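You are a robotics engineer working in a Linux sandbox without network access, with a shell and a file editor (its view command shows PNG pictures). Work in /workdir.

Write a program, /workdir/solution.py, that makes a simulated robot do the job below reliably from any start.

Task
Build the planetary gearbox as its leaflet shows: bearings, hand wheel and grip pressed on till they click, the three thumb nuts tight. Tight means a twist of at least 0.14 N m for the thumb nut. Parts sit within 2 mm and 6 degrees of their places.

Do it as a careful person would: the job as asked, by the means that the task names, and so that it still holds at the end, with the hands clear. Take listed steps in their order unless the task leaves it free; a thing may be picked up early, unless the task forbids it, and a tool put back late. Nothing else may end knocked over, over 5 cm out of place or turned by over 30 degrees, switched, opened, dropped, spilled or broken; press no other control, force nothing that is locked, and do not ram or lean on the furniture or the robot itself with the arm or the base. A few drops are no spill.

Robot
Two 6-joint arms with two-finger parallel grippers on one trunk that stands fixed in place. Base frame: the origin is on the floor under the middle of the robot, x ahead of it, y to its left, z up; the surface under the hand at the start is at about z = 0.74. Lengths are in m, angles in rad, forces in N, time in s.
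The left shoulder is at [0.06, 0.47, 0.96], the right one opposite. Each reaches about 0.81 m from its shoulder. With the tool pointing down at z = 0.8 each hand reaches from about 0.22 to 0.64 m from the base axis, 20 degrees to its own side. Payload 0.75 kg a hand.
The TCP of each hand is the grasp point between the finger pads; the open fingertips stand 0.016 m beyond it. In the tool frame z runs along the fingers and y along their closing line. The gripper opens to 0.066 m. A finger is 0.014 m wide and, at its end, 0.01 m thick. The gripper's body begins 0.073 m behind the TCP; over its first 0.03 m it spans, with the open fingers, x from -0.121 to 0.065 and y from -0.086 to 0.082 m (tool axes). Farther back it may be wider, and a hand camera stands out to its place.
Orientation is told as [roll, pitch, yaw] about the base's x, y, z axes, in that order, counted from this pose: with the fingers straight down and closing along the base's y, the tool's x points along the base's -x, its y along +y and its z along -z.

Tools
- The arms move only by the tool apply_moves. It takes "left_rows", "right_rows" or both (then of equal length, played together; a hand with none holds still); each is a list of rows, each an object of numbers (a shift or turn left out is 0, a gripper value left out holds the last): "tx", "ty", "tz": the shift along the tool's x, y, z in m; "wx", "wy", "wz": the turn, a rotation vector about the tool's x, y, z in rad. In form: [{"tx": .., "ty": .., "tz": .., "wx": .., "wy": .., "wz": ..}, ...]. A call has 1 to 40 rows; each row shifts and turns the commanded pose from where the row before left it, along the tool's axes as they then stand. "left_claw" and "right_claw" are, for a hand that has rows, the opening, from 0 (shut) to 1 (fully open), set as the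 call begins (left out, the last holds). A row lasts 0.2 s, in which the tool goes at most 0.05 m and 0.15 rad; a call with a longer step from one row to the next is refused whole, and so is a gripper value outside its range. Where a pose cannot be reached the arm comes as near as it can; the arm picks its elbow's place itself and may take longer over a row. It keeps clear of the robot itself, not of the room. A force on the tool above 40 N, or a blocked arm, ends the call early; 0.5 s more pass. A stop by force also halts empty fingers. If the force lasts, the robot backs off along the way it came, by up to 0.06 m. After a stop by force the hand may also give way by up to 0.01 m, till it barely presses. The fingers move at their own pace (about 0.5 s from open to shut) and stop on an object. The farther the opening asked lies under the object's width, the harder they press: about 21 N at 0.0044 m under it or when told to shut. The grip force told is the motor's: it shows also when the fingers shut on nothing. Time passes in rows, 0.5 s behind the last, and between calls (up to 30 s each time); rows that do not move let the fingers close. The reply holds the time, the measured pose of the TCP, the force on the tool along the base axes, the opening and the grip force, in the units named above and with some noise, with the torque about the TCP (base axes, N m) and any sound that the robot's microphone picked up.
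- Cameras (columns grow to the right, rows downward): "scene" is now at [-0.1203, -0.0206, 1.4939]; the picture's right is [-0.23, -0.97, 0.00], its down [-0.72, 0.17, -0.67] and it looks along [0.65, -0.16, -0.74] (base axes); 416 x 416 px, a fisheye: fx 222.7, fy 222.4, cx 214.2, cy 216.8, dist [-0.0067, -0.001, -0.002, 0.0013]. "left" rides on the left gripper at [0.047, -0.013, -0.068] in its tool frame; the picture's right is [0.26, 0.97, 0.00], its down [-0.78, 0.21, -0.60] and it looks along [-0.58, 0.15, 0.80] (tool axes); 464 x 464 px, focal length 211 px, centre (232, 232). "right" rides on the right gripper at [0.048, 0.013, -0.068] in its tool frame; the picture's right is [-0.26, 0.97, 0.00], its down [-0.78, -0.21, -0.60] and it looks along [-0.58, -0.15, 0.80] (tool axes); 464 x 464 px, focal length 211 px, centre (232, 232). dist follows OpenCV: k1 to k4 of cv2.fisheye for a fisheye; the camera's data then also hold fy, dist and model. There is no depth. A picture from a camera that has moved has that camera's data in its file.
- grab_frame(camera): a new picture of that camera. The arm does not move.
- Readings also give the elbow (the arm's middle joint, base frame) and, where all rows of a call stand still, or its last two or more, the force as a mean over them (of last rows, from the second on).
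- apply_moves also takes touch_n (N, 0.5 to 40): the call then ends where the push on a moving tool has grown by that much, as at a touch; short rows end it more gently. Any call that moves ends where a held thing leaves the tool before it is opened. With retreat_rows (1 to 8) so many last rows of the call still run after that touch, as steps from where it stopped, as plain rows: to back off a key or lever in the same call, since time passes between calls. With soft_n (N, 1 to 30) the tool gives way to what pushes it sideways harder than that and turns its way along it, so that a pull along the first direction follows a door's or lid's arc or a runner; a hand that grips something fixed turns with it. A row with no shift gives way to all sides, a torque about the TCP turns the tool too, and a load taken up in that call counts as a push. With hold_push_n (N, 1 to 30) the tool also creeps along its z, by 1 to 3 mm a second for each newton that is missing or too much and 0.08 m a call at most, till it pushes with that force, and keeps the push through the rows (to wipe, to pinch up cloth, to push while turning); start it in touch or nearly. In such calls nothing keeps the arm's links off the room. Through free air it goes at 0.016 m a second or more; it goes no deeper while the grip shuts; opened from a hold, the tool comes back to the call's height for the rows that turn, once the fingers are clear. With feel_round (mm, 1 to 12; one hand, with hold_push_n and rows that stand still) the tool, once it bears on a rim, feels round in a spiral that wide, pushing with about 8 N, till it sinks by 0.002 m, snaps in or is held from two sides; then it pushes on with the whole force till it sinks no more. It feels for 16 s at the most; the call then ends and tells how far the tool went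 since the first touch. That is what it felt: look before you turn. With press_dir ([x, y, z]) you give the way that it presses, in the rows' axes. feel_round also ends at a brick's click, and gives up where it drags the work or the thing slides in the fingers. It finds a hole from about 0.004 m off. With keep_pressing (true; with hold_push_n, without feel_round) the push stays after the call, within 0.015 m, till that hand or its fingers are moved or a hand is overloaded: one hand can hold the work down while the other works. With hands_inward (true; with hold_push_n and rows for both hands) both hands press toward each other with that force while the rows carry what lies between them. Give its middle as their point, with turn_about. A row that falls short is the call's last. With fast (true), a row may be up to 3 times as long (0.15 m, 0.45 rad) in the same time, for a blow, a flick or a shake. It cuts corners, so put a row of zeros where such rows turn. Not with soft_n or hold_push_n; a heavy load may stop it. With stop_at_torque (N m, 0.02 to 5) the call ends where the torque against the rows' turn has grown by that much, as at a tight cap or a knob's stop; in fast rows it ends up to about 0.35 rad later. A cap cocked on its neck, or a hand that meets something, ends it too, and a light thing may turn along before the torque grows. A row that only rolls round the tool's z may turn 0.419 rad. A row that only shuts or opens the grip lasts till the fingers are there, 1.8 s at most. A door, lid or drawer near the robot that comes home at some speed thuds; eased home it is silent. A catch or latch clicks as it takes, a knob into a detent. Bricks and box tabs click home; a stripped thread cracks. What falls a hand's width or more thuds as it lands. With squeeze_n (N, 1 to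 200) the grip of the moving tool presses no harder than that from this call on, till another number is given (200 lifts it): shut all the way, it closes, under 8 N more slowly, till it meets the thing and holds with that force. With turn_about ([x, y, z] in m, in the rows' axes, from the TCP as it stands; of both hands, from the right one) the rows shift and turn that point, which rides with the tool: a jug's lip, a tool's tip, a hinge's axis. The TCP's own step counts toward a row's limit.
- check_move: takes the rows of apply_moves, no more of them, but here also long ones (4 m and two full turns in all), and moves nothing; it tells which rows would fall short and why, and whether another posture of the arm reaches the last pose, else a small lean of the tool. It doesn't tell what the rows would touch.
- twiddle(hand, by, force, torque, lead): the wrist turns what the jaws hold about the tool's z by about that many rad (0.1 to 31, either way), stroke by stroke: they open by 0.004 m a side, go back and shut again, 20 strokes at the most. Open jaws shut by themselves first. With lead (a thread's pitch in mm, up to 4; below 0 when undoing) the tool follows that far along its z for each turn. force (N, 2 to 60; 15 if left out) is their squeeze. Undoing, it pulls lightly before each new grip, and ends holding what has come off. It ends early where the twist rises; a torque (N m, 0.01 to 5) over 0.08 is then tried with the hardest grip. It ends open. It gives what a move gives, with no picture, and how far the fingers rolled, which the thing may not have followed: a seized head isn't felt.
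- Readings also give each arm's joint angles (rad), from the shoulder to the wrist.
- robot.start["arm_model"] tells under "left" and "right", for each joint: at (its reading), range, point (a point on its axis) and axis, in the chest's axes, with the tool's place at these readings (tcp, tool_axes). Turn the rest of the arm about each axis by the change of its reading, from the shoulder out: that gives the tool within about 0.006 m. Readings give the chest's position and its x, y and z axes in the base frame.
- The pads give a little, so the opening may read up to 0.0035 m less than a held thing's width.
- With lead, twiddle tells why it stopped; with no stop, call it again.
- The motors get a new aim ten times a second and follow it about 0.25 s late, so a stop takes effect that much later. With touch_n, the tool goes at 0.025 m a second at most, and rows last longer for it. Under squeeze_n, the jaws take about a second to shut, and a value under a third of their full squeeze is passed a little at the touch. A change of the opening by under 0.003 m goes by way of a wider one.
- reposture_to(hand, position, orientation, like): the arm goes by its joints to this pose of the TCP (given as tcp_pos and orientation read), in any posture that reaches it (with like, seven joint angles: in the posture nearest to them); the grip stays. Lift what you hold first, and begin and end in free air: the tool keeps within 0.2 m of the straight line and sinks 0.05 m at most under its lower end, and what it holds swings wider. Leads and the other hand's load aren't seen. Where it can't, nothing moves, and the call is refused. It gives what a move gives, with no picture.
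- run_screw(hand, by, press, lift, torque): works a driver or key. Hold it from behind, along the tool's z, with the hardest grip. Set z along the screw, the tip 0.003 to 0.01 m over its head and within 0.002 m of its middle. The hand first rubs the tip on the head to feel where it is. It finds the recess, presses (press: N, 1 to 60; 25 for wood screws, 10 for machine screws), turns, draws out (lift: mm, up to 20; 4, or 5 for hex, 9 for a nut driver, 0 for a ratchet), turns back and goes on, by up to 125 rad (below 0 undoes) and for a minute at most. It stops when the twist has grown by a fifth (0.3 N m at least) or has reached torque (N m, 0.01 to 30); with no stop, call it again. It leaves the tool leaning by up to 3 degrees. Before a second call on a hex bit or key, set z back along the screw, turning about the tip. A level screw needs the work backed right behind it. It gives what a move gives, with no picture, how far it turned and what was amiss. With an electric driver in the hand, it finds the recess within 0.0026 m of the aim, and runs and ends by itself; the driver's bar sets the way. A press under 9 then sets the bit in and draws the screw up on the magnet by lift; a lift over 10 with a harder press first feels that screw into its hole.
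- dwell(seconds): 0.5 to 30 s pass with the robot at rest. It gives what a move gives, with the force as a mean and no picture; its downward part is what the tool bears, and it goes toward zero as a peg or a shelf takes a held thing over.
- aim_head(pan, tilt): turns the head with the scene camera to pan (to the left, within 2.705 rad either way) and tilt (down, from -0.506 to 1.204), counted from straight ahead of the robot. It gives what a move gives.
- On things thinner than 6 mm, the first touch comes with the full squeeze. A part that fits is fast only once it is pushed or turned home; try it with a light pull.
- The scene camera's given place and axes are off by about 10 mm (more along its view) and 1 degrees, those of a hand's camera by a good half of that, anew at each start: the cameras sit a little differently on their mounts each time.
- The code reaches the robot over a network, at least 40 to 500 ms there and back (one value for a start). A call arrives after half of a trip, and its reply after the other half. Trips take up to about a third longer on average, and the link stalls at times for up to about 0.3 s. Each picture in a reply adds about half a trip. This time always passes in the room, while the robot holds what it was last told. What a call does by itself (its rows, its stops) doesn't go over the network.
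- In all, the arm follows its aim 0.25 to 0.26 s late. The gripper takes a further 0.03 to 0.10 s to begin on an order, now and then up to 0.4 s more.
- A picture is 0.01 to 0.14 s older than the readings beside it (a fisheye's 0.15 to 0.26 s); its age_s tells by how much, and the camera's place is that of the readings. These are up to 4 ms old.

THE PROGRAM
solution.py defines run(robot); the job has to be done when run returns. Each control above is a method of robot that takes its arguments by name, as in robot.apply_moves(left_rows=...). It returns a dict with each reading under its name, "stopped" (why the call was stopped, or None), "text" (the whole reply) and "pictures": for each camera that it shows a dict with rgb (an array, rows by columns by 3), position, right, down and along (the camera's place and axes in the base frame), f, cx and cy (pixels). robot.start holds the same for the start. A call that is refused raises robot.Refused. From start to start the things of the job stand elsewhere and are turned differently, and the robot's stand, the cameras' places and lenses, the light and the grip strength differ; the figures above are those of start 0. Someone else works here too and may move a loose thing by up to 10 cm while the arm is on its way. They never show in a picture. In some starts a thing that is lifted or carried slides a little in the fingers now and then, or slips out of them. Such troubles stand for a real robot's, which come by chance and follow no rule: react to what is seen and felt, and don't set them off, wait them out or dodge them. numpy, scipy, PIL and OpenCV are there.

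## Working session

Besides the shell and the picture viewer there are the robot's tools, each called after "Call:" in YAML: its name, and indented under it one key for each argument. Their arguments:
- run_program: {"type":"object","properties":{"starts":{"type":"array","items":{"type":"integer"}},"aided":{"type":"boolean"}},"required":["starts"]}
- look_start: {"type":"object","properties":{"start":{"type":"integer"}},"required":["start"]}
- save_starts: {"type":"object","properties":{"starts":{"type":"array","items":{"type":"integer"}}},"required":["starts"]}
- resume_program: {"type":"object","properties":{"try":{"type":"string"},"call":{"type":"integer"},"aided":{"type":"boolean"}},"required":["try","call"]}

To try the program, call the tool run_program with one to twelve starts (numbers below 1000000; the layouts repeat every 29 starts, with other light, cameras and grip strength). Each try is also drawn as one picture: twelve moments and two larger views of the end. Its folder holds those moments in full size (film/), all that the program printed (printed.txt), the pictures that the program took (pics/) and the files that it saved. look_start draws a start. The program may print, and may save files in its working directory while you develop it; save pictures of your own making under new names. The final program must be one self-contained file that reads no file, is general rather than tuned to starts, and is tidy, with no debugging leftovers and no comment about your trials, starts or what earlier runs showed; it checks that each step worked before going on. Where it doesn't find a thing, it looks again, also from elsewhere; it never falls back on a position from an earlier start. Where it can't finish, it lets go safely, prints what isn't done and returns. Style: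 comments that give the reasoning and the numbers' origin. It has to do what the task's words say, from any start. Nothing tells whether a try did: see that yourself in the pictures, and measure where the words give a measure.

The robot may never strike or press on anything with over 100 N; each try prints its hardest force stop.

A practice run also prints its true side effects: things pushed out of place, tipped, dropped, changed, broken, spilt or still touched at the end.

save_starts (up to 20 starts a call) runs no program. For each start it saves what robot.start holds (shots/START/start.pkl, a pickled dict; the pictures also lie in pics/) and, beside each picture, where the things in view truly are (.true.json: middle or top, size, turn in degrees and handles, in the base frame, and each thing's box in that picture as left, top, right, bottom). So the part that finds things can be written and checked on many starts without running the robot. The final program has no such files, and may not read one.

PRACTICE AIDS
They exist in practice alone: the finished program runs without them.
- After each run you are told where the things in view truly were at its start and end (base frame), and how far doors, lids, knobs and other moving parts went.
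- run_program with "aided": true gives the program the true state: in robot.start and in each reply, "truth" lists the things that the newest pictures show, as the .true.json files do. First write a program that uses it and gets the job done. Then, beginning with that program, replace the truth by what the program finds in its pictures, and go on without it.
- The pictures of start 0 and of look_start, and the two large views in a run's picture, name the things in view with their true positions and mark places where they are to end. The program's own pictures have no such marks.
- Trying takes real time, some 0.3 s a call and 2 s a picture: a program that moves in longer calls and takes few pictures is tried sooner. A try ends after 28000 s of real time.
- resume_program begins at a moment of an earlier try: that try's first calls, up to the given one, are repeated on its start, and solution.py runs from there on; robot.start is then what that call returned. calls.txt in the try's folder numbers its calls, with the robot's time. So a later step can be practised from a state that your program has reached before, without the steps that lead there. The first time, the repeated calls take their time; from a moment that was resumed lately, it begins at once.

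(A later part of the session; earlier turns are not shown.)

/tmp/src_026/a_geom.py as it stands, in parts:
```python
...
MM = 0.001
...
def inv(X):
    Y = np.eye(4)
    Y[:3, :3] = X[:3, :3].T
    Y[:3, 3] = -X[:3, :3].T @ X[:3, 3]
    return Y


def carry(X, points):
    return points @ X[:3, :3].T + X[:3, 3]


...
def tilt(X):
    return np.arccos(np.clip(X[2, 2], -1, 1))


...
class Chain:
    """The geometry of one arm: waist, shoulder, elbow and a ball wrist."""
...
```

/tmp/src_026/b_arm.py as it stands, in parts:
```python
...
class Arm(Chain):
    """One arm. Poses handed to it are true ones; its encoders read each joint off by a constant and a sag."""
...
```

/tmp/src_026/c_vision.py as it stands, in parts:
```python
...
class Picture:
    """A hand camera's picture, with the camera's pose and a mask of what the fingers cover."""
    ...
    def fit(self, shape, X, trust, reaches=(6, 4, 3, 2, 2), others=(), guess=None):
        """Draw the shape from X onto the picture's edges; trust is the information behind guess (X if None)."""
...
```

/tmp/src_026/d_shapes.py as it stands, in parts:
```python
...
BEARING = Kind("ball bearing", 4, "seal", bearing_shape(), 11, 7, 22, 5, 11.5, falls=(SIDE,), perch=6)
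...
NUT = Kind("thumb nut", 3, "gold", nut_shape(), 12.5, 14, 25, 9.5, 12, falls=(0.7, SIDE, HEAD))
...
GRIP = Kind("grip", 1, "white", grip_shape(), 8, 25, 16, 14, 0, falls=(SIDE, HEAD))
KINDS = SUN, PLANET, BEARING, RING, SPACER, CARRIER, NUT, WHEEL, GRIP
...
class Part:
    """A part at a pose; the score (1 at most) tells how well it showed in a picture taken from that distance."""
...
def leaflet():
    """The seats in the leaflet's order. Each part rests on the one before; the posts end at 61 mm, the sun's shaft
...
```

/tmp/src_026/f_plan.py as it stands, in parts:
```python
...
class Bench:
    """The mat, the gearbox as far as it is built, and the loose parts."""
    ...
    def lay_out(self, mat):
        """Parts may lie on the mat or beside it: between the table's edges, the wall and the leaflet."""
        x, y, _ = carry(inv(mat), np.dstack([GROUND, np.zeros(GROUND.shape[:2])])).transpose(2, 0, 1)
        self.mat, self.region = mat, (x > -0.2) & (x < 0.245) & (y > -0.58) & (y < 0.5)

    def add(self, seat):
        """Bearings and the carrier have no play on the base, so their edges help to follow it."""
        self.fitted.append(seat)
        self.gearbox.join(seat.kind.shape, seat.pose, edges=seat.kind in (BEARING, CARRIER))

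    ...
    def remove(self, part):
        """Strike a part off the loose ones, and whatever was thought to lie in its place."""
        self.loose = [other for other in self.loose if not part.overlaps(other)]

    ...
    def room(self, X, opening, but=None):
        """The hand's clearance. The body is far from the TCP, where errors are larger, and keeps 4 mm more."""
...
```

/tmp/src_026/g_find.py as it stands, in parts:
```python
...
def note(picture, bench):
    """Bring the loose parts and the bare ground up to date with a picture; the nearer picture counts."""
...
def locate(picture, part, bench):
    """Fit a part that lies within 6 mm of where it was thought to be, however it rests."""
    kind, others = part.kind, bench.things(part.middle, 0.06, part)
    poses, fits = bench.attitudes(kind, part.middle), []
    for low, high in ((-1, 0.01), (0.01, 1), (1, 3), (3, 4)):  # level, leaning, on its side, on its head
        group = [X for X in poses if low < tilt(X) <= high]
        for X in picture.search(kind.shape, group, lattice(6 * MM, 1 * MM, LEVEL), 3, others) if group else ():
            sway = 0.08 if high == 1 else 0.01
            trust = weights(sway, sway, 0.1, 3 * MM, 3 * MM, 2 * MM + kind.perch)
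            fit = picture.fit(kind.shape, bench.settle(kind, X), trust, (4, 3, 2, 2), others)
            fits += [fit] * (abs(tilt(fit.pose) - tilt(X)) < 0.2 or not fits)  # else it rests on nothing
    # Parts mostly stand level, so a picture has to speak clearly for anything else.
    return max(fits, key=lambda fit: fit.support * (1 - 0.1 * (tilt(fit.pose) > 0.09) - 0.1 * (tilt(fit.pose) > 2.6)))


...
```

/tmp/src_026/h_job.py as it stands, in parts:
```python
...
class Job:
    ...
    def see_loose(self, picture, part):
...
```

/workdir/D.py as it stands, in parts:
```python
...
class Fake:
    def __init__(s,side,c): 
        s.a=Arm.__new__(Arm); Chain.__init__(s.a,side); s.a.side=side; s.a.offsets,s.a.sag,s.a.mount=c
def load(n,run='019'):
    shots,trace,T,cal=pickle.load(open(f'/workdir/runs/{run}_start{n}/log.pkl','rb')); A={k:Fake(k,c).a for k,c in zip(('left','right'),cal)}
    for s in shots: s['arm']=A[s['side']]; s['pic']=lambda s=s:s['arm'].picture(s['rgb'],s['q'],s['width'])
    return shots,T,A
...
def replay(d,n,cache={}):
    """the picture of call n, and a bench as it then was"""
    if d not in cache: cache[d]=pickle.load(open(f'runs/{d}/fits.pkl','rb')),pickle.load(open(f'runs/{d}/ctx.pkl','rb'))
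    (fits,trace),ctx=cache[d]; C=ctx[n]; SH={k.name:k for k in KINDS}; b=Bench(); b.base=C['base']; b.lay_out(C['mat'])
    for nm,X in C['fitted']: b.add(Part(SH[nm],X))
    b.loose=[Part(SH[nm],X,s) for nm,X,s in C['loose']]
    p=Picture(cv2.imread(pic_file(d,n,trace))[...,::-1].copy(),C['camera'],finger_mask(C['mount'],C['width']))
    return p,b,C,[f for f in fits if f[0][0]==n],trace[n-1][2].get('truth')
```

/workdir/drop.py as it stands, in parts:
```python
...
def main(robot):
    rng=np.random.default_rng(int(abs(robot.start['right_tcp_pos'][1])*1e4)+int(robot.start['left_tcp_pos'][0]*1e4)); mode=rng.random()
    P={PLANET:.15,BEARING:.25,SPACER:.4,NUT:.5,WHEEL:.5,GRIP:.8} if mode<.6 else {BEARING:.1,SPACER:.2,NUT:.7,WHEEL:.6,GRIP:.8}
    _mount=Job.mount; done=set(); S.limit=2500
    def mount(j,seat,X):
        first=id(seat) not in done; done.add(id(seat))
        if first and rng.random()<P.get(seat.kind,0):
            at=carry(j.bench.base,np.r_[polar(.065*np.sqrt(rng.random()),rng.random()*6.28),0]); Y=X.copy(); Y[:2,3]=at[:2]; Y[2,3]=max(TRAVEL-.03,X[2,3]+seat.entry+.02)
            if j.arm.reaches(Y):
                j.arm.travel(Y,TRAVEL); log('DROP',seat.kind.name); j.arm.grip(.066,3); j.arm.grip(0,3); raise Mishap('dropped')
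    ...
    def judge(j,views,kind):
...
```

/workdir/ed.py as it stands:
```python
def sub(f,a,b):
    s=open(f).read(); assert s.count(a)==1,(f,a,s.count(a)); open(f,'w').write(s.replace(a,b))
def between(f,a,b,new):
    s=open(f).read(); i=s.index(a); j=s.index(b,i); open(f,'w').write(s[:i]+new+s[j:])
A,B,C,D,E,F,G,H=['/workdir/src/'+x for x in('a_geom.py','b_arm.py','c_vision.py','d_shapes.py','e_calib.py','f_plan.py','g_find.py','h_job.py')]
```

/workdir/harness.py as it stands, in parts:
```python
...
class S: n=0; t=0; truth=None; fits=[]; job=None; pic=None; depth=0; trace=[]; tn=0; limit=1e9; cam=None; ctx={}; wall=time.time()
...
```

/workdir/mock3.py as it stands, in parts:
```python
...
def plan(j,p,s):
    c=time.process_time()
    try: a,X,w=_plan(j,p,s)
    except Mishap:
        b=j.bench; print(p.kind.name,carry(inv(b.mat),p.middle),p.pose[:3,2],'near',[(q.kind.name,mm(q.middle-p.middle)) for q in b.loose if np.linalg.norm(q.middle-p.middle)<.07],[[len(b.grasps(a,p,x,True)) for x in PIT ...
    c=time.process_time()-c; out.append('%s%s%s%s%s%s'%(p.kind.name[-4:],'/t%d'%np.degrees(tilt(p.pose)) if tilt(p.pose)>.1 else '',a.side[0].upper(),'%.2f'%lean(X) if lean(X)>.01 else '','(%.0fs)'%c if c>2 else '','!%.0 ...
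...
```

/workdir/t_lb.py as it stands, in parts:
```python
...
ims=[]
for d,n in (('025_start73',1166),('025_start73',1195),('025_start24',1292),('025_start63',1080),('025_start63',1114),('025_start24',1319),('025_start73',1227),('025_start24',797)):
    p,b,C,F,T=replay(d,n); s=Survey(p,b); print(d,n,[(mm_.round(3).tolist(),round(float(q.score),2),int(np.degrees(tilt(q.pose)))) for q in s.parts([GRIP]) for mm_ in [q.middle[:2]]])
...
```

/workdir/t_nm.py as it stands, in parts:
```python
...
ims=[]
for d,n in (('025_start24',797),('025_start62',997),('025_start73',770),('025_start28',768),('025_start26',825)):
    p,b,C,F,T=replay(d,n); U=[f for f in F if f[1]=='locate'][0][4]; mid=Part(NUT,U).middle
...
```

Call:
run_program:
  starts: [101,102,103,104,105,106,107,108,109,110,111,112]
  aided: true

```text
start 101: the program ran to its end; ended at 138 s after 76 calls; force stops 0; side effects: none; picture: runs/026_start101/film.png
truly, at the start (base frame, m): gearbox base middle [0.435, 0.155, 0.778], turned -90.0 degrees; sun gear middle [0.56, 0.247, 0.782], turned -153.0 degrees; planet gear middle [0.599, 0.068, 0.755], turned -132.0 degrees; planet gear middle [0.459, -0.266, 0.747], turned -27.0 degrees; planet gear middle [0.628, -0.126, 0.755], turned 127.0 degrees; ring gear middle [0.573, 0.453, 0.755], turned 104.0 degrees; three-armed carrier middle [0.589, 0.155, 0.753], turned -90.0 degrees; spacer middle [0.517, -0.183, 0.756], turned 20.0 degrees; spacer middle [0.331, 0.195, 0.756], turned -17.0 degrees; spacer middle [0.319, -0.112, 0.748], turned 140.0 degrees; spacer middle [0.567, -0.041, 0.756], turned -113.0 degrees; ball bearing middle [0.46, 0.03, 0.758], turned -90.0 degrees; ball bearing middle [0.46, -0.026, 0.758],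 turned -90.0 degrees; ball bearing middle [0.46, -0.082, 0.758], turned -90.0 degrees; ball bearing middle [0.46, -0.138, 0.758], turned -90.0 degrees; thumb nut middle [0.362, 0.522, 0.752], turned 5.0 degrees
truly, at the end (base frame, m): gearbox base middle [0.435, 0.155, 0.778], turned -90.0 degrees; sun gear middle [0.56, 0.247, 0.782], turned -153.0 degrees; planet gear middle [0.599, 0.068, 0.755], turned -132.0 degrees; planet gear middle [0.459, -0.266, 0.747], turned -27.0 degrees; planet gear middle [0.628, -0.126, 0.755], turned 127.0 degrees; ring gear middle [0.573, 0.453, 0.755], turned 104.0 degrees; three-armed carrier middle [0.589, 0.155, 0.753], turned -90.0 degrees; spacer middle [0.517, -0.183, 0.756], turned 20.0 degrees; spacer middle [0.567, -0.041, 0.756], turned -113.0 degrees; ball bearing middle [0.46, -0.082, 0.758], turned -90.0 degrees; ball bearing middle [0.46, -0.138, 0.758], turned -90.0 degrees; thumb nut middle [0.362, 0.522, 0.752], turned 5.0 degrees; thumb nut middle [0.319, 0.288, 0.748], turned 32.0 degrees; thumb nut middle [0.32, 0.391, 0.75], turned -89.0 degrees; hand wheel middle [0.48, 0.31, 0.759], turned 157.0 degrees; crank grip middle [0.629, -0.037, 0.76], turned 18.0 degrees

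start 102: the program ran to its end; ended at 134 s after 76 calls; force stops 0; side effects: none; picture: runs/026_start102/film.png
truly, at the start (base frame, m): gearbox base middle [0.385, 0.205, 0.778], turned -90.0 degrees; sun gear middle [0.287, 0.538, 0.782], turned -102.0 degrees; planet gear middle [0.511, -0.006, 0.755], turned -147.0 degrees; planet gear middle [0.604, 0.007, 0.754], turned 4.0 degrees; planet gear middle [0.297, -0.015, 0.755], turned 8.0 degrees; ring gear middle [0.529, 0.462, 0.755], turned 117.0 degrees; three-armed carrier middle [0.539, 0.205, 0.753], turned -90.0 degrees; spacer middle [0.624, 0.09, 0.748], turned -110.0 degrees; spacer middle [0.574, 0.127, 0.756], turned 17.0 degrees; spacer middle [0.286, -0.164, 0.748], turned -139.0 degrees; spacer middle [0.382, -0.137, 0.756], turned 111.0 degrees; ball bearing middle [0.41, 0.08, 0.758], turned -90.0 degrees; ball bearing middle [0.41, 0.024, 0.758], turned -90.0 degrees; ball bearing middle [0.41, -0.032, 0.758], turned -90.0 degrees; ball bearing middle [0.41, -0.088, 0.758], turned -90.0 degrees; thumb nut middle [0.505, 0.287, 0.755], turned -78.0 degrees
truly, at the end (base frame, m): gearbox base middle [0.385, 0.205, 0.778], turned -90.0 degrees; sun gear middle [0.287, 0.538, 0.782], turned -102.0 degrees; planet gear middle [0.511, -0.006, 0.755], turned -147.0 degrees; planet gear middle [0.604, 0.007, 0.754], turned 4.0 degrees; planet gear middle [0.297, -0.015, 0.755], turned 8.0 degrees; ring gear middle [0.529, 0.462, 0.755], turned 117.0 degrees; three-armed carrier middle [0.539, 0.205, 0.753], turned -90.0 degrees; hand wheel middle [0.364, 0.533, 0.759], turned -101.0 degrees; gearbox kit board middle [0.44, 0.205, 0.749], turned -90.0 degrees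; green plug middle [0.684, -0.504, 0.746], turned -90.0 degrees

start 103: the program ran to its end; ended at 126 s after 76 calls; force stops 0; side effects: none; picture: runs/026_start103/film.png
truly, at the start (base frame, m): gearbox base middle [0.335, 0.016, 0.778], turned 54.0 degrees; sun gear middle [0.265, 0.241, 0.779], turned 36.0 degrees; planet gear middle [0.283, -0.142, 0.755], turned -114.0 degrees; planet gear middle [0.509, -0.28, 0.755], turned -142.0 degrees; planet gear middle [0.584, -0.214, 0.755], turned 36.0 degrees; ring gear middle [0.522, 0.205, 0.755], turned -90.0 degrees; three-armed carrier middle [0.574, 0.005, 0.753], turned -71.0 degrees; spacer middle [0.389, -0.375, 0.748], turned -133.0 degrees; spacer middle [0.375, -0.126, 0.756], turned 161.0 degrees; spacer middle [0.432, -0.36, 0.748], turned 112.0 degrees; spacer middle [0.492, -0.335, 0.756], turned -145.0 degrees; ball bearing middle [0.41, -0.12, 0.758], turned -90.0 degrees; ball bearing middle [0.41, -0.176, 0.758], turned -90.0 degrees; ball bearing middle [0.41, -0.232, 0.758], turned -90.0 degrees; ball bearing middle [0.41, -0.288, 0.758], turned -90.0 degrees; thumb nut middle [0.404, 0.274, 0.755], turned -54.0 degrees
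truly, at the end (base frame, m): gearbox base middle [0.335, 0.016, 0.778], turned 54.0 degrees; sun gear middle [0.265, 0.241, 0.779], turned 36.0 degrees; planet gear middle [0.283, -0.142, 0.755], turned -114.0 degrees; planet gear middle [0.509, -0.28, 0.755], turned -142.0 degrees; planet gear middle [0.584, -0.214, 0.755], turned 36.0 degrees; ring gear middle [0.522, 0.205, 0.755], turned -90.0 degrees; three-armed carrier middle [0.574, 0.005, 0.753], turned -71.0 degrees; spacer middle [0.389, -0.375, 0.748], turned -133.0 degrees; spacer middle [0.432, -0.36, 0.748], turned 112.0 degrees; spacer middle [0.492, -0.335, 0.756], turned -145.0 degrees; ball bearing middle [0.41, -0.12, 0.758], turned -90.0 degrees; ball bearing middle [0.41, -0.176, 0.758], turned -90.0 degrees; ball bearing middle [0.41, -0.232, 0.758], turned -90.0 degrees; ball bearing middle [0.41, -0.288, 0.758], turned -90.0 degrees; thumb nut middle [0.504, -0.079, 0.755], turned -4.0 degrees; thumb nut middle [0.319, 0.301, 0.755], turned -171.0 degrees

start 104: the program ran to its end; ended at 195 s after 92 calls; force stops 0; side effects: none; picture: runs/026_start104/film.png
truly, at the start (base frame, m): gearbox base middle [0.447, 0.038, 0.778], turned 85.0 degrees; sun gear middle [0.508, 0.379, 0.782], turned 33.0 degrees; planet gear middle [0.599, -0.277, 0.755], turned -9.0 degrees; planet gear middle [0.336, -0.2, 0.755], turned -123.0 degrees; planet gear middle [0.568, -0.137, 0.755], turned -3.0 degrees; ring gear middle [0.572, 0.255, 0.755], turned -90.0 degrees; three-armed carrier middle [0.611, -0.029, 0.753], turned 75.0 degrees; spacer middle [0.668, 0.206, 0.748], turned -121.0 degrees; spacer middle [0.312, 0.082, 0.747], turned -84.0 degrees; spacer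 middle [0.636, -0.166, 0.756], turned 50.0 degrees; spacer middle [0.369, -0.282, 0.756], turned -129.0 degrees; ball bearing middle [0.46, -0.07, 0.758], turned -90.0 degrees; ball bearing middle [0.46, -0.126, 0.758], turned -90.0 degrees; ball bearing middle [0.46, -0.182, 0.758], turned -90.0 degrees; ball bearing middle [0.46, -0.238, 0.758], turned -90.0 degrees; thumb nut middle [0.333, 0.267, 0.755], turned 91.0 degrees
truly, at the end (base frame, m): gearbox base middle [0.427, 0.057, 0.778], turned 65.0 degrees; sun gear middle [0.508, 0.379, 0.782], turned 33.0 degrees; planet gear middle [0.599, -0.277, 0.755], turned -9.0 degrees; planet gear middle [0.336, -0.2, 0.755], turned -123.0 degrees; planet gear middle [0.568, -0.137, 0.755], turned -3.0 degrees; ring gear middle [0.572, 0.255, 0.755], turned -90.0 degrees; three-armed carrier middle [0.611, -0.028, 0.753], turned 75.0 degrees; spacer middle [0.369, -0.282, 0.756], turned -129.0 degrees; ball bearing middle [0.46, -0.126, 0.758], turned -90.0 degrees; ball bearing middle [0.46, -0.182, 0.758], turned -90.0 degrees; ball bearing middle [0.46, -0.238, 0.758], turned -90.0 degrees; hand wheel middle [0.346, 0.325, 0.759], turned 1.0 degrees

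start 105: the program ran to its end; ended at 133 s after 80 calls; force stops 0; side effects: none; picture: runs/026_start105/film.png
truly, at the start (base frame, m): gearbox base middle [0.435, 0.105, 0.778], turned -90.0 degrees; sun gear middle [0.517, 0.416, 0.782], turned -169.0 degrees; planet gear middle [0.404, -0.066, 0.755], turned 37.0 degrees; planet gear middle [0.319, -0.147, 0.752], turned -53.0 degrees; planet gear middle [0.53, -0.154, 0.755], turned -103.0 degrees; ring gear middle [0.539, 0.291, 0.755], turned 176.0 degrees; three-armed carrier middle [0.631, 0.118, 0.753], turned -98.0 degrees; spacer middle [0.596, 0.194, 0.756], turned -52.0 degrees; spacer middle [0.625, -0.127, 0.756], turned -172.0 degrees; spacer middle [0.446, -0.273, 0.748], turned 129.0 degrees; spacer middle [0.369, -0.297, 0.748], turned 150.0 degrees; ball bearing middle [0.46, -0.02, 0.758], turned -90.0 degrees; ball bearing middle [0.46, -0.076, 0.758], turned -90.0 degrees; ball bearing middle [0.46, -0.132, 0.758], turned -90.0 degrees; ball bearing middle [0.46, -0.188, 0.758], turned -90.0 degrees; thumb nut middle [0.528, 0.001, 0.755], turned 5.0 degrees
truly, at the end (base frame, m): gearbox base middle [0.435, 0.105, 0.778], turned -90.0 degrees; sun gear middle [0.598, 0.411, 0.782], turned -169.0 degrees; planet gear middle [0.404, -0.066, 0.755], turned 37.0 degrees; planet gear middle [0.319, -0.147, 0.752], turned -53.0 degrees; planet gear middle [0.53, -0.154, 0.755], turned -103.0 degrees; ring gear middle [0.539, 0.291, 0.755], turned 176.0 degrees; three-armed carrier middle [0.631, 0.118, 0.753], turned -98.0 degrees; spacer middle [0.446, -0.273, 0.748], turned 129.0 degrees; spacer middle [0.369, -0.297, 0.748], turned 150.0 degrees;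 ball bearing middle [0.46, -0.132, 0.758], turned -90.0 degrees; ball bearing middle [0.46, -0.188, 0.758], turned -90.0 degrees; hand wheel middle [0.424, 0.301, 0.759], turned 87.0 degrees; crank grip middle [0.519, -0.227, 0.76], turned -164.0 degrees

start 106: the program ran to its end; ended at 187 s after 92 calls; force stops 0; side effects: none; picture: runs/026_start106/film.png
truly, at the start (base frame, m): gearbox base middle [0.435, 0.055, 0.778], turned -90.0 degrees; sun gear middle [0.331, 0.274, 0.782], turned 99.0 degrees; planet gear middle [0.595, -0.218, 0.755], turned -177.0 degrees; planet gear middle [0.406, -0.332, 0.747], turned 21.0 degrees; planet gear middle [0.593, -0.3, 0.754], turned -40.0 degrees; ring gear middle [0.599, 0.227, 0.755], turned 101.0 degrees; three-armed carrier middle [0.579, 0.049, 0.753], turned 29.0 degrees; spacer middle [0.313, -0.034, 0.748], turned 47.0 degrees; spacer middle [0.331, -0.193, 0.756], turned 25.0 degrees; spacer middle [0.566, -0.168, 0.756], turned -161.0 degrees; spacer middle [0.578, -0.036, 0.756], turned 10.0 degrees; ball bearing middle [0.46, -0.07, 0.758], turned -90.0 degrees; ball bearing middle [0.46, -0.126, 0.758], turned -90.0 degrees; ball bearing middle [0.46, -0.182, 0.758], turned -90.0 degrees; ball bearing middle [0.46, -0.238, 0.758], turned -90.0 degrees; thumb nut middle [0.403, 0.217, 0.755], turned -52.0 degrees
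truly, at the end (base frame, m): gearbox base middle [0.416, 0.081, 0.778], turned -84.0 degrees; sun gear middle [0.331, 0.274, 0.782], turned 99.0 degrees; planet gear middle [0.406, -0.332, 0.747], turned 21.0 degrees; planet gear middle [0.593, -0.3, 0.754], turned -40.0 degrees; ring gear middle [0.599, 0.227, 0.755], turned 101.0 degrees; three-armed carrier middle [0.579, 0.049, 0.753], turned 29.0 degrees; spacer middle [0.331, -0.193, 0.756], turned 25.0 degrees; spacer middle [0.578, -0.036, 0.756], turned 10.0 degrees; ball bearing middle [0.46, -0.126, 0.758], turned -90.0 degrees; ball bearing middle [0.46, -0.182, 0.758], turned -90.0 degrees; ball bearing middle [0.46, -0.238, 0.758], turned -90.0 degrees; thumb nut middle [0.403, 0.217, 0.755], turned -52.0 degrees; thumb nut middle [0.321, 0.047, 0.748], turned 39.0 degrees; thumb nut middle [0.502, 0.389, 0.755], turned 135.0 degrees; hand wheel middle [0.348, 0.345, 0.759], turned 1.0 degrees

start 107: the program ran to its end; ended at 197 s after 91 calls; force stops 0; side effects: none; picture: runs/026_start107/film.png
truly, at the start (base frame, m): gearbox base middle [0.385, 0.005, 0.778], turned -90.0 degrees; sun gear middle [0.404, 0.174, 0.782], turned -44.0 degrees; planet gear middle [0.274, -0.123, 0.753], turned 138.0 degrees; planet gear middle [0.594, -0.22, 0.755], turned 146.0 degrees; planet gear middle [0.446, -0.387, 0.747], turned 54.0 degrees; ring gear middle [0.549, 0.153, 0.755], turned -8.0 degrees; three-armed carrier middle [0.556, 0.013, 0.753], turned 160.0 degrees; spacer middle [0.331, -0.148, 0.756], turned 161.0 degrees; spacer middle [0.506, -0.263, 0.756], turned -72.0 degrees; spacer middle [0.535, -0.179, 0.756], turned -61.0 degrees; ball bearing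 middle [0.41, -0.12, 0.758], turned -90.0 degrees; ball bearing middle [0.41, -0.176, 0.758], turned -90.0 degrees; ball bearing middle [0.41, -0.232, 0.758], turned -90.0 degrees; ball bearing middle [0.41, -0.288, 0.758], turned -90.0 degrees; thumb nut middle [0.404, 0.354, 0.755], turned 162.0 degrees; thumb nut middle [0.269, 0.225, 0.748], turned -122.0 degrees
truly, at the end (base frame, m): gearbox base middle [0.366, 0.035, 0.778], turned -92.0 degrees; sun gear middle [0.404, 0.174, 0.782], turned -44.0 degrees; planet gear middle [0.274, -0.123, 0.753], turned 138.0 degrees; planet gear middle [0.594, -0.22, 0.755], turned 146.0 degrees; planet gear middle [0.446, -0.387, 0.747], turned 54.0 degrees; ring gear middle [0.549, 0.153, 0.755], turned -8.0 degrees; three-armed carrier middle [0.556, 0.013, 0.753], turned 160.0 degrees; spacer middle [0.619, -0.095, 0.748], turned -59.0 degrees; spacer middle [0.506, -0.263, 0.756], turned -72.0 degrees; spacer middle [0.535, -0.179, 0.756], turned -61.0 degrees; ball bearing middle [0.41, -0.12, 0.758], turned -90.0 degrees; ball bearing middle [0.41, -0.176, 0.758], turned -90.0 degrees; ball bearing middle [0.41, -0.232, 0.758], turned -90.0 degrees; ball bearing middle [0.41, -0.288, 0.758], turned -90.0 degrees; thumb nut middle [0.269, 0.225, 0.748], turned -121.0 degrees; thumb nut middle [0.324, 0.16, 0.755], turned -158.0 degrees

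start 108: the program ran to its end; ended at 145 s after 76 calls; force stops 0; side effects: none; picture: runs/026_start108/film.png
truly, at the start (base frame, m): gearbox base middle [0.485, 0.155, 0.778], turned -90.0 degrees; sun gear middle [0.482, 0.498, 0.782], turned 149.0 degrees; planet gear middle [0.435, 0.015, 0.755], turned -90.0 degrees; planet gear middle [0.608, -0.243, 0.747], turned 96.0 degrees; planet gear middle [0.444, -0.19, 0.755], turned -23.0 degrees; ring gear middle [0.615, 0.409, 0.755], turned -2.0 degrees; three-armed carrier middle [0.628, 0.275, 0.753], turned 178.0 degrees; spacer middle [0.665, -0.092, 0.756], turned -92.0 degrees; spacer middle [0.526, 0.299, 0.756], turned 40.0 degrees; spacer middle [0.661, -0.127, 0.756], turned -39.0 degrees; spacer middle [0.376, -0.211, 0.747], turned 152.0 degrees; ball bearing middle [0.51, 0.03, 0.758], turned -90.0 degrees; ball bearing middle [0.51, -0.026, 0.758], turned -90.0 degrees; ball bearing middle [0.51, -0.082, 0.758], turned -90.0 degrees; ball bearing middle [0.51, -0.138, 0.758], turned -90.0 degrees; thumb nut middle [0.718, 0.237, 0.747], turned 177.0 degrees
truly, at the end (base frame, m): gearbox base middle [0.485, 0.155, 0.778], turned -90.0 degrees; sun gear middle [0.482, 0.498, 0.782], turned 149.0 degrees; planet gear middle [0.435, 0.015, 0.755], turned -90.0 degrees; planet gear middle [0.608, -0.243, 0.747], turned 96.0 degrees; planet gear middle [0.444, -0.19, 0.755], turned -23.0 degrees; ring gear middle [0.615, 0.409, 0.755], turned -2.0 degrees; three-armed carrier middle [0.628, 0.275, 0.753], turned 178.0 degrees; spacer middle [0.376, -0.211, 0.747], turned 152.0 degrees; ball bearing middle [0.51, -0.082, 0.758], turned -90.0 degrees; ball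 bearing middle [0.51, -0.138, 0.758], turned -90.0 degrees; thumb nut middle [0.41, 0.5, 0.755], turned -141.0 degrees; hand wheel middle [0.654, 0.147, 0.759], turned 178.0 degrees; gearbox kit board middle [0.54, 0.155, 0.749], turned -90.0 degrees

start 109: the program ran to its end; ended at 144 s after 76 calls; force stops 0; side effects: none; picture: runs/026_start109/film.png
truly, at the start (base frame, m): gearbox base middle [0.435, 0.105, 0.778], turned -90.0 degrees; sun gear middle [0.564, 0.19, 0.782], turned 5.0 degrees; planet gear middle [0.398, -0.027, 0.755], turned -36.0 degrees; planet gear middle [0.345, -0.187, 0.755], turned -160.0 degrees; planet gear middle [0.482, -0.264, 0.751], turned -27.0 degrees; ring gear middle [0.572, 0.305, 0.755], turned -90.0 degrees; three-armed carrier middle [0.605, -0.086, 0.753], turned 156.0 degrees; spacer middle [0.67, 0.146, 0.748], turned 122.0 degrees; spacer middle [0.317, 0.041, 0.748], turned -63.0 degrees; spacer middle [0.37, -0.261, 0.748], turned 128.0 degrees; spacer middle [0.521, -0.096, 0.756], turned -71.0 degrees; ball bearing middle [0.46, -0.02, 0.758], turned -90.0 degrees; ball bearing middle [0.46, -0.076, 0.758], turned -90.0 degrees; ball bearing middle [0.46, -0.132, 0.758], turned -90.0 degrees; ball bearing middle [0.46, -0.188, 0.758], turned -90.0 degrees; thumb nut middle [0.337, 0.405, 0.755], turned -168.0 degrees
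truly, at the end (base frame, m): gearbox base middle [0.435, 0.105, 0.778], turned -90.0 degrees; sun gear middle [0.564, 0.19, 0.782], turned 5.0 degrees; planet gear middle [0.398, -0.027, 0.755], turned -36.0 degrees; planet gear middle [0.345, -0.187, 0.755], turned -160.0 degrees; planet gear middle [0.482, -0.264, 0.751], turned -27.0 degrees; ring gear middle [0.572, 0.305, 0.755], turned -90.0 degrees; three-armed carrier middle [0.605, -0.086, 0.753], turned 156.0 degrees; spacer middle [0.67, 0.146, 0.748], turned 122.0 degrees; spacer middle [0.37, -0.261, 0.748], turned 128.0 degrees; spacer middle [0.521, -0.096, 0.756], turned -71.0 degrees; ball bearing middle [0.46, -0.132, 0.758], turned -90.0 degrees; ball bearing middle [0.46, -0.188, 0.758], turned -90.0 degrees; hand wheel middle [0.441, 0.389, 0.759], turned 17.0 degrees; crank grip middle [0.556, -0.195, 0.76], turned -19.0 degrees

start 110: the program ran to its end; ended at 134 s after 76 calls; force stops 0; side effects: none; picture: runs/026_start110/film.png
truly, at the start (base frame, m): gearbox base middle [0.379, 0.022, 0.778], turned -90.0 degrees; sun gear middle [0.461, 0.34, 0.782], turned 177.0 degrees; planet gear middle [0.279, -0.137, 0.755], turned -8.0 degrees; planet gear middle [0.47, -0.34, 0.752], turned 13.0 degrees; planet gear middle [0.317, -0.334, 0.753], turned -104.0 degrees; ring gear middle [0.518, 0.221, 0.755], turned -90.0 degrees; three-armed carrier middle [0.515, -0.011, 0.753], turned -87.0 degrees; spacer middle [0.566, 0.131, 0.756], turned 7.0 degrees; spacer middle [0.295, -0.19, 0.756], turned 90.0 degrees; spacer middle [0.611, -0.183, 0.748], turned 150.0 degrees; spacer middle [0.551, -0.197, 0.756], turned -63.0 degrees; ball bearing middle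 [0.404, -0.104, 0.758], turned -90.0 degrees; ball bearing middle [0.403, -0.16, 0.758], turned -90.0 degrees; ball bearing middle [0.403, -0.216, 0.758], turned -90.0 degrees; ball bearing middle [0.402, -0.271, 0.758], turned -90.0 degrees; thumb nut middle [0.398, 0.185, 0.755], turned 25.0 degrees
truly, at the end (base frame, m): gearbox base middle [0.379, 0.022, 0.778], turned -90.0 degrees; sun gear middle [0.461, 0.34, 0.782], turned 177.0 degrees; planet gear middle [0.279, -0.137, 0.755], turned -8.0 degrees; planet gear middle [0.47, -0.34, 0.752], turned 13.0 degrees; planet gear middle [0.317, -0.334, 0.753], turned -104.0 degrees; ring gear middle [0.518, 0.221, 0.755], turned -90.0 degrees; three-armed carrier middle [0.515, -0.011, 0.753], turned -87.0 degrees; spacer middle [0.566, 0.131, 0.756], turned 7.0 degrees; spacer middle [0.551, -0.197, 0.756], turned -63.0 degrees; ball bearing middle [0.403, -0.16, 0.758], turned -90.0 degrees; ball bearing middle [0.403, -0.216, 0.758], turned -90.0 degrees; ball bearing middle [0.402, -0.271, 0.758], turned -90.0 degrees; hand wheel middle [0.33, 0.155, 0.759], turned -172.0 degrees; crank grip middle [0.35, -0.175, 0.76], turned 124.0 degrees

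start 111: the program ran to its end; ended at 155 s after 92 calls; force stops 0; side effects: none; picture: runs/026_start111/film.png
truly, at the start (base frame, m): gearbox base middle [0.4, 0.003, 0.778], turned -91.0 degrees; sun gear middle [0.437, 0.338, 0.782], turned -68.0 degrees; planet gear middle [0.566, -0.282, 0.755], turned 95.0 degrees; planet gear middle [0.597, -0.12, 0.755], turned 102.0 degrees; planet gear middle [0.486, -0.324, 0.755], turned -10.0 degrees; ring gear middle [0.541, 0.2, 0.755], turned -91.0 degrees; three-armed carrier middle [0.568, 0.036, 0.753], turned 111.0 degrees; spacer middle [0.261, -0.036, 0.748], turned 11.0 degrees; spacer middle [0.519, -0.254, 0.756], turned 139.0 degrees; spacer middle [0.529, -0.182, 0.756], turned 157.0 degrees; spacer middle [0.307, -0.335, 0.756], turned 145.0 degrees; ball bearing middle [0.423, -0.123, 0.758], turned -91.0 degrees; ball bearing middle [0.422, -0.179, 0.758], turned -91.0 degrees; ball bearing middle [0.421, -0.235, 0.758], turned -91.0 degrees; ball bearing middle [0.42, -0.291, 0.758], turned -91.0 degrees; thumb nut middle [0.537, 0.301, 0.755], turned -106.0 degrees
truly, at the end (base frame, m): gearbox base middle [0.383, 0.031, 0.778], turned -93.0 degrees; sun gear middle [0.437, 0.338, 0.782], turned -68.0 degrees; planet gear middle [0.566, -0.282, 0.755], turned 95.0 degrees; planet gear middle [0.597, -0.12, 0.755], turned 102.0 degrees; planet gear middle [0.486, -0.324, 0.755], turned -10.0 degrees; ring gear middle [0.541, 0.2, 0.755], turned -91.0 degrees; three-armed carrier middle [0.568, 0.036, 0.753], turned 111.0 degrees; spacer middle [0.519, -0.253, 0.756], turned 139.0 degrees; spacer middle [0.529, -0.182, 0.756], turned 157.0 degrees; spacer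 middle [0.307, -0.335, 0.756], turned 145.0 degrees; ball bearing middle [0.423, -0.123, 0.758], turned -91.0 degrees; ball bearing middle [0.422, -0.179, 0.758], turned -91.0 degrees; ball bearing middle [0.421, -0.235, 0.758], turned -91.0 degrees; ball bearing middle [0.42, -0.291, 0.758], turned -91.0 degrees; thumb nut middle [0.51, -0.073, 0.755], turned -121.0 degrees; thumb nut middle [0.537, 0.301, 0.755], turned -106.0 degrees

start 112: the program ran to its end; ended at 132 s after 76 calls; force stops 0; side effects: none; picture: runs/026_start112/film.png
truly, at the start (base frame, m): gearbox base middle [0.387, 0.21, 0.778], turned 6.0 degrees; sun gear middle [0.315, 0.469, 0.782], turned -71.0 degrees; planet gear middle [0.288, 0.081, 0.753], turned 143.0 degrees; planet gear middle [0.304, -0.214, 0.747], turned -16.0 degrees; planet gear middle [0.521, 0.018, 0.755], turned -21.0 degrees; ring gear middle [0.543, 0.442, 0.755], turned -2.0 degrees; three-armed carrier middle [0.55, 0.222, 0.753], turned -89.0 degrees; spacer middle [0.424, -0.19, 0.748], turned -161.0 degrees; spacer middle [0.355, -0.208, 0.748], turned -175.0 degrees; spacer middle [0.381, 0.075, 0.756], turned 46.0 degrees; ball bearing middle [0.424, 0.093, 0.758], turned -89.0 degrees; ball bearing middle [0.425, 0.037, 0.758], turned -89.0 degrees; ball bearing middle [0.427, -0.019, 0.758], turned -89.0 degrees; ball bearing middle [0.428, -0.074, 0.758], turned -89.0 degrees; thumb nut middle [0.263, 0.231, 0.747], turned 58.0 degrees; thumb nut middle [0.396, 0.446, 0.755], turned -165.0 degrees
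truly, at the end (base frame, m): gearbox base middle [0.387, 0.21, 0.778], turned 6.0 degrees; sun gear middle [0.315, 0.469, 0.782], turned -71.0 degrees; planet gear middle [0.288, 0.081, 0.753], turned 143.0 degrees; planet gear middle [0.304, -0.214, 0.747], turned -16.0 degrees; planet gear middle [0.521, 0.018, 0.755], turned -21.0 degrees; ring gear middle [0.543, 0.442, 0.755], turned -2.0 degrees; three-armed carrier middle [0.55, 0.222, 0.753], turned -89.0 degrees; spacer middle [0.424, -0.19, 0.748], turned -161.0 degrees; spacer middle [0.355, -0.208, 0.748], turned -175.0 degrees; thumb nut middle [0.396, 0.446, 0.755], turned -165.0 degrees; thumb nut middle [0.33, 0.335, 0.755], turned 154.0 degrees; hand wheel middle [0.336, 0.572, 0.758], turned 44.0 degrees; gearbox kit board middle [0.451, 0.219, 0.749], turned -89.0 degrees
```

```bash
cd /workdir; tail -22 runs/026_start101/out.txt | cut -c1-200
```

```text
  69   96.2  take_bearings > base [431.  161.8] 0, 29 loose: sun :82 plan:83,82,80,41 ball:98,97,96,96,64,60,56 ring:92 spac:88,87,85,76,63,49,43 carr:97 thum:92,90,79 hand:94 grip:49,42,41,39 cpu31.9
  69   96.2  drawing > [0. 0. 0.] 
  69   96.2  draw_base > [431.  161.8] 0 
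  69   96.2  build =========== sun gear  cpu 33 rss 194 wall 200
Traceback (most recent call last):
  File "/workdir/harness.py", line 82, in main
    try: dev.run(robot)
         ~~~~~~~^^^^^^^
  File "<string>", line 2205, in run
  File "/workdir/harness.py", line 39, in g
    try: r=f(*a,**k)
           ~^^^^^^^^
  File "<string>", line 2167, in build
  File "<string>", line 1878, in fetch
  File "<string>", line 1688, in find
  File "/workdir/harness.py", line 39, in g
    try: r=f(*a,**k)
           ~^^^^^^^^
  File "<string>", line 1503, in locate
TypeError: can't multiply sequence by non-int of type 'numpy.bool'

  76  138.2  end cpu 34 wall 219
```

```bash
cd /workdir && PYTHONPATH=. python3 - <<'E'
from ed import *
sub(G,'''            fits += [fit] * (abs(tilt(fit.pose) - tilt(X)) < 0.2 or not fits)  # else it rests on nothing
''','''            if not fits or abs(tilt(fit.pose) - tilt(X)) < 0.2:  # it cannot rest at a tilt between these
                fits.append(fit)
''')
E
cat > t_chk.py <<'E'
import drop
from drop import *
import D
class R: start={'right_tcp_pos':[0,.1,0],'left_tcp_pos':[.3,0,0]}
harness.main=lambda r:None; drop.main(R)
for d,n,k in (('025_start62',1191,NUT),('025_start62',997,NUT),('025_start73',749,NUT),('025_start25',1157,GRIP)):
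    p,b,C,F,T=D.replay(d,n); DK={q.name:q for q in D.KINDS}; part=D.Part(DK[k.name],F[0][4]); b.remove(part); f=D.locate(p,part,b); print(d,np.degrees(tilt(f.pose)),f.share); D.note(p,b)
# stray + judge + plan on start 22
d='025_start22'; fits,tr=pickle.load(open(f'runs/{d}/fits.pkl','rb')); ctx=pickle.load(open(f'runs/{d}/ctx.pkl','rb')); views=[]
SH={k.name:k for k in KINDS}
for n in (434,438,442):
    p,_,C,F,T=D.replay(d,n); B=[f for f in F if f[1]=='base'][-1][4]; views.append(Picture(p.rgb,inv(B)@p.camera,p.covered))
b=Bench(); b.base=B; b.lay_out(C['mat'])
for nm,X in C['fitted']: b.add(Part(SH[nm],X))
S.ctx={n:ctx[n] for n in (434,438,442)}; S.trace=tr
for dz in (0,.009):
    for n in S.ctx: tr[n-1][2]['truth']=[dict(name='gearbox base',centre=[*B[:2,3],.778]),dict(name='ball bearing',centre=list(carry(B,np.array([1.7,25.7,29.8])*MM)+[dz,0,0]),tilt=0)]
    j=Job.__new__(Job); j.bench=b; part=j.judge(views,BEARING)
    if not dz:
        j.arms=[]
        for side in('left','right'):
            a=Arm.__new__(Arm); Chain.__init__(a,side); a.side=side; a.offsets,a.sag=np.zeros(6),np.zeros(2); j.arms.append(a)
        j.arm=j.arms[0]; a,X,w=j.plan(part,leaflet()[len(b.fitted)]); print(w,b.room(X,w,part),X[:3,:3].round(2)); j.see_loose(Picture(views[2].rgb,B@views[2].camera,views[2].covered),part)
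E
python3 t_chk.py 2>&1 | cut -c1-250
```

```text
   0    0.0  locate > [347.2 435.7 754.5] t180 sh0.77 sc1.00  
025_start62 179.70919269724527 0.7714285714285715
   0    0.0  locate > [426.7 377.2 750.6] t1 sh0.88 sc1.00  
025_start62 0.7150085843145496 0.8767123287671232
   0    0.0  locate > [281.8 242.3 743.6] t32 sh0.91 sc1.00  
025_start73 31.526228766341127 0.9066666666666666
   0    0.0  locate > [350.5  68.1 746.6] t0 sh0.67 sc1.00  
025_start25 0.5430598369531487 0.6666666666666666
   0    0.0  STRAY ball bearing [442, 438, 434] true [(array([ 1.7, 25.7, 29.8]), 0)] found [(np.float64(0.44), array([ 1.9, 25.6, 29.4]), 1, [1.0, 1.0, 1.0]), (np.float64(0.44), array([ 1.9, 25.6, 29.4]), 179, [1.0, 1.0, 1.0])]
   0    0.0    rank 0 0.44
   0    0.0  plan > left lean0.05 z44.6 
0.03606135042125045 0.0009060488979542765 [[-0.51  0.86  0.03]
 [ 0.86  0.51 -0.04]
 [-0.05  0.   -1.  ]]
   0    0.0  see_loose > [435.6 132.7 775.2] t1 sh1.00 
   0    0.0  STRAY ball bearing [442, 438, 434] true [(array([10.7, 25.7, 29.8]), 0)] found [(np.float64(0.44), array([ 1.9, 25.6, 29.4]), 1, [1.0, 1.0, 1.0]), (np.float64(0.44), array([ 1.9, 25.6, 29.4]), 179, [1.0, 1.0, 1.0])]
   0    0.0    seeded 73.83431257409399 [ 1.9 25.6 29.4]
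```

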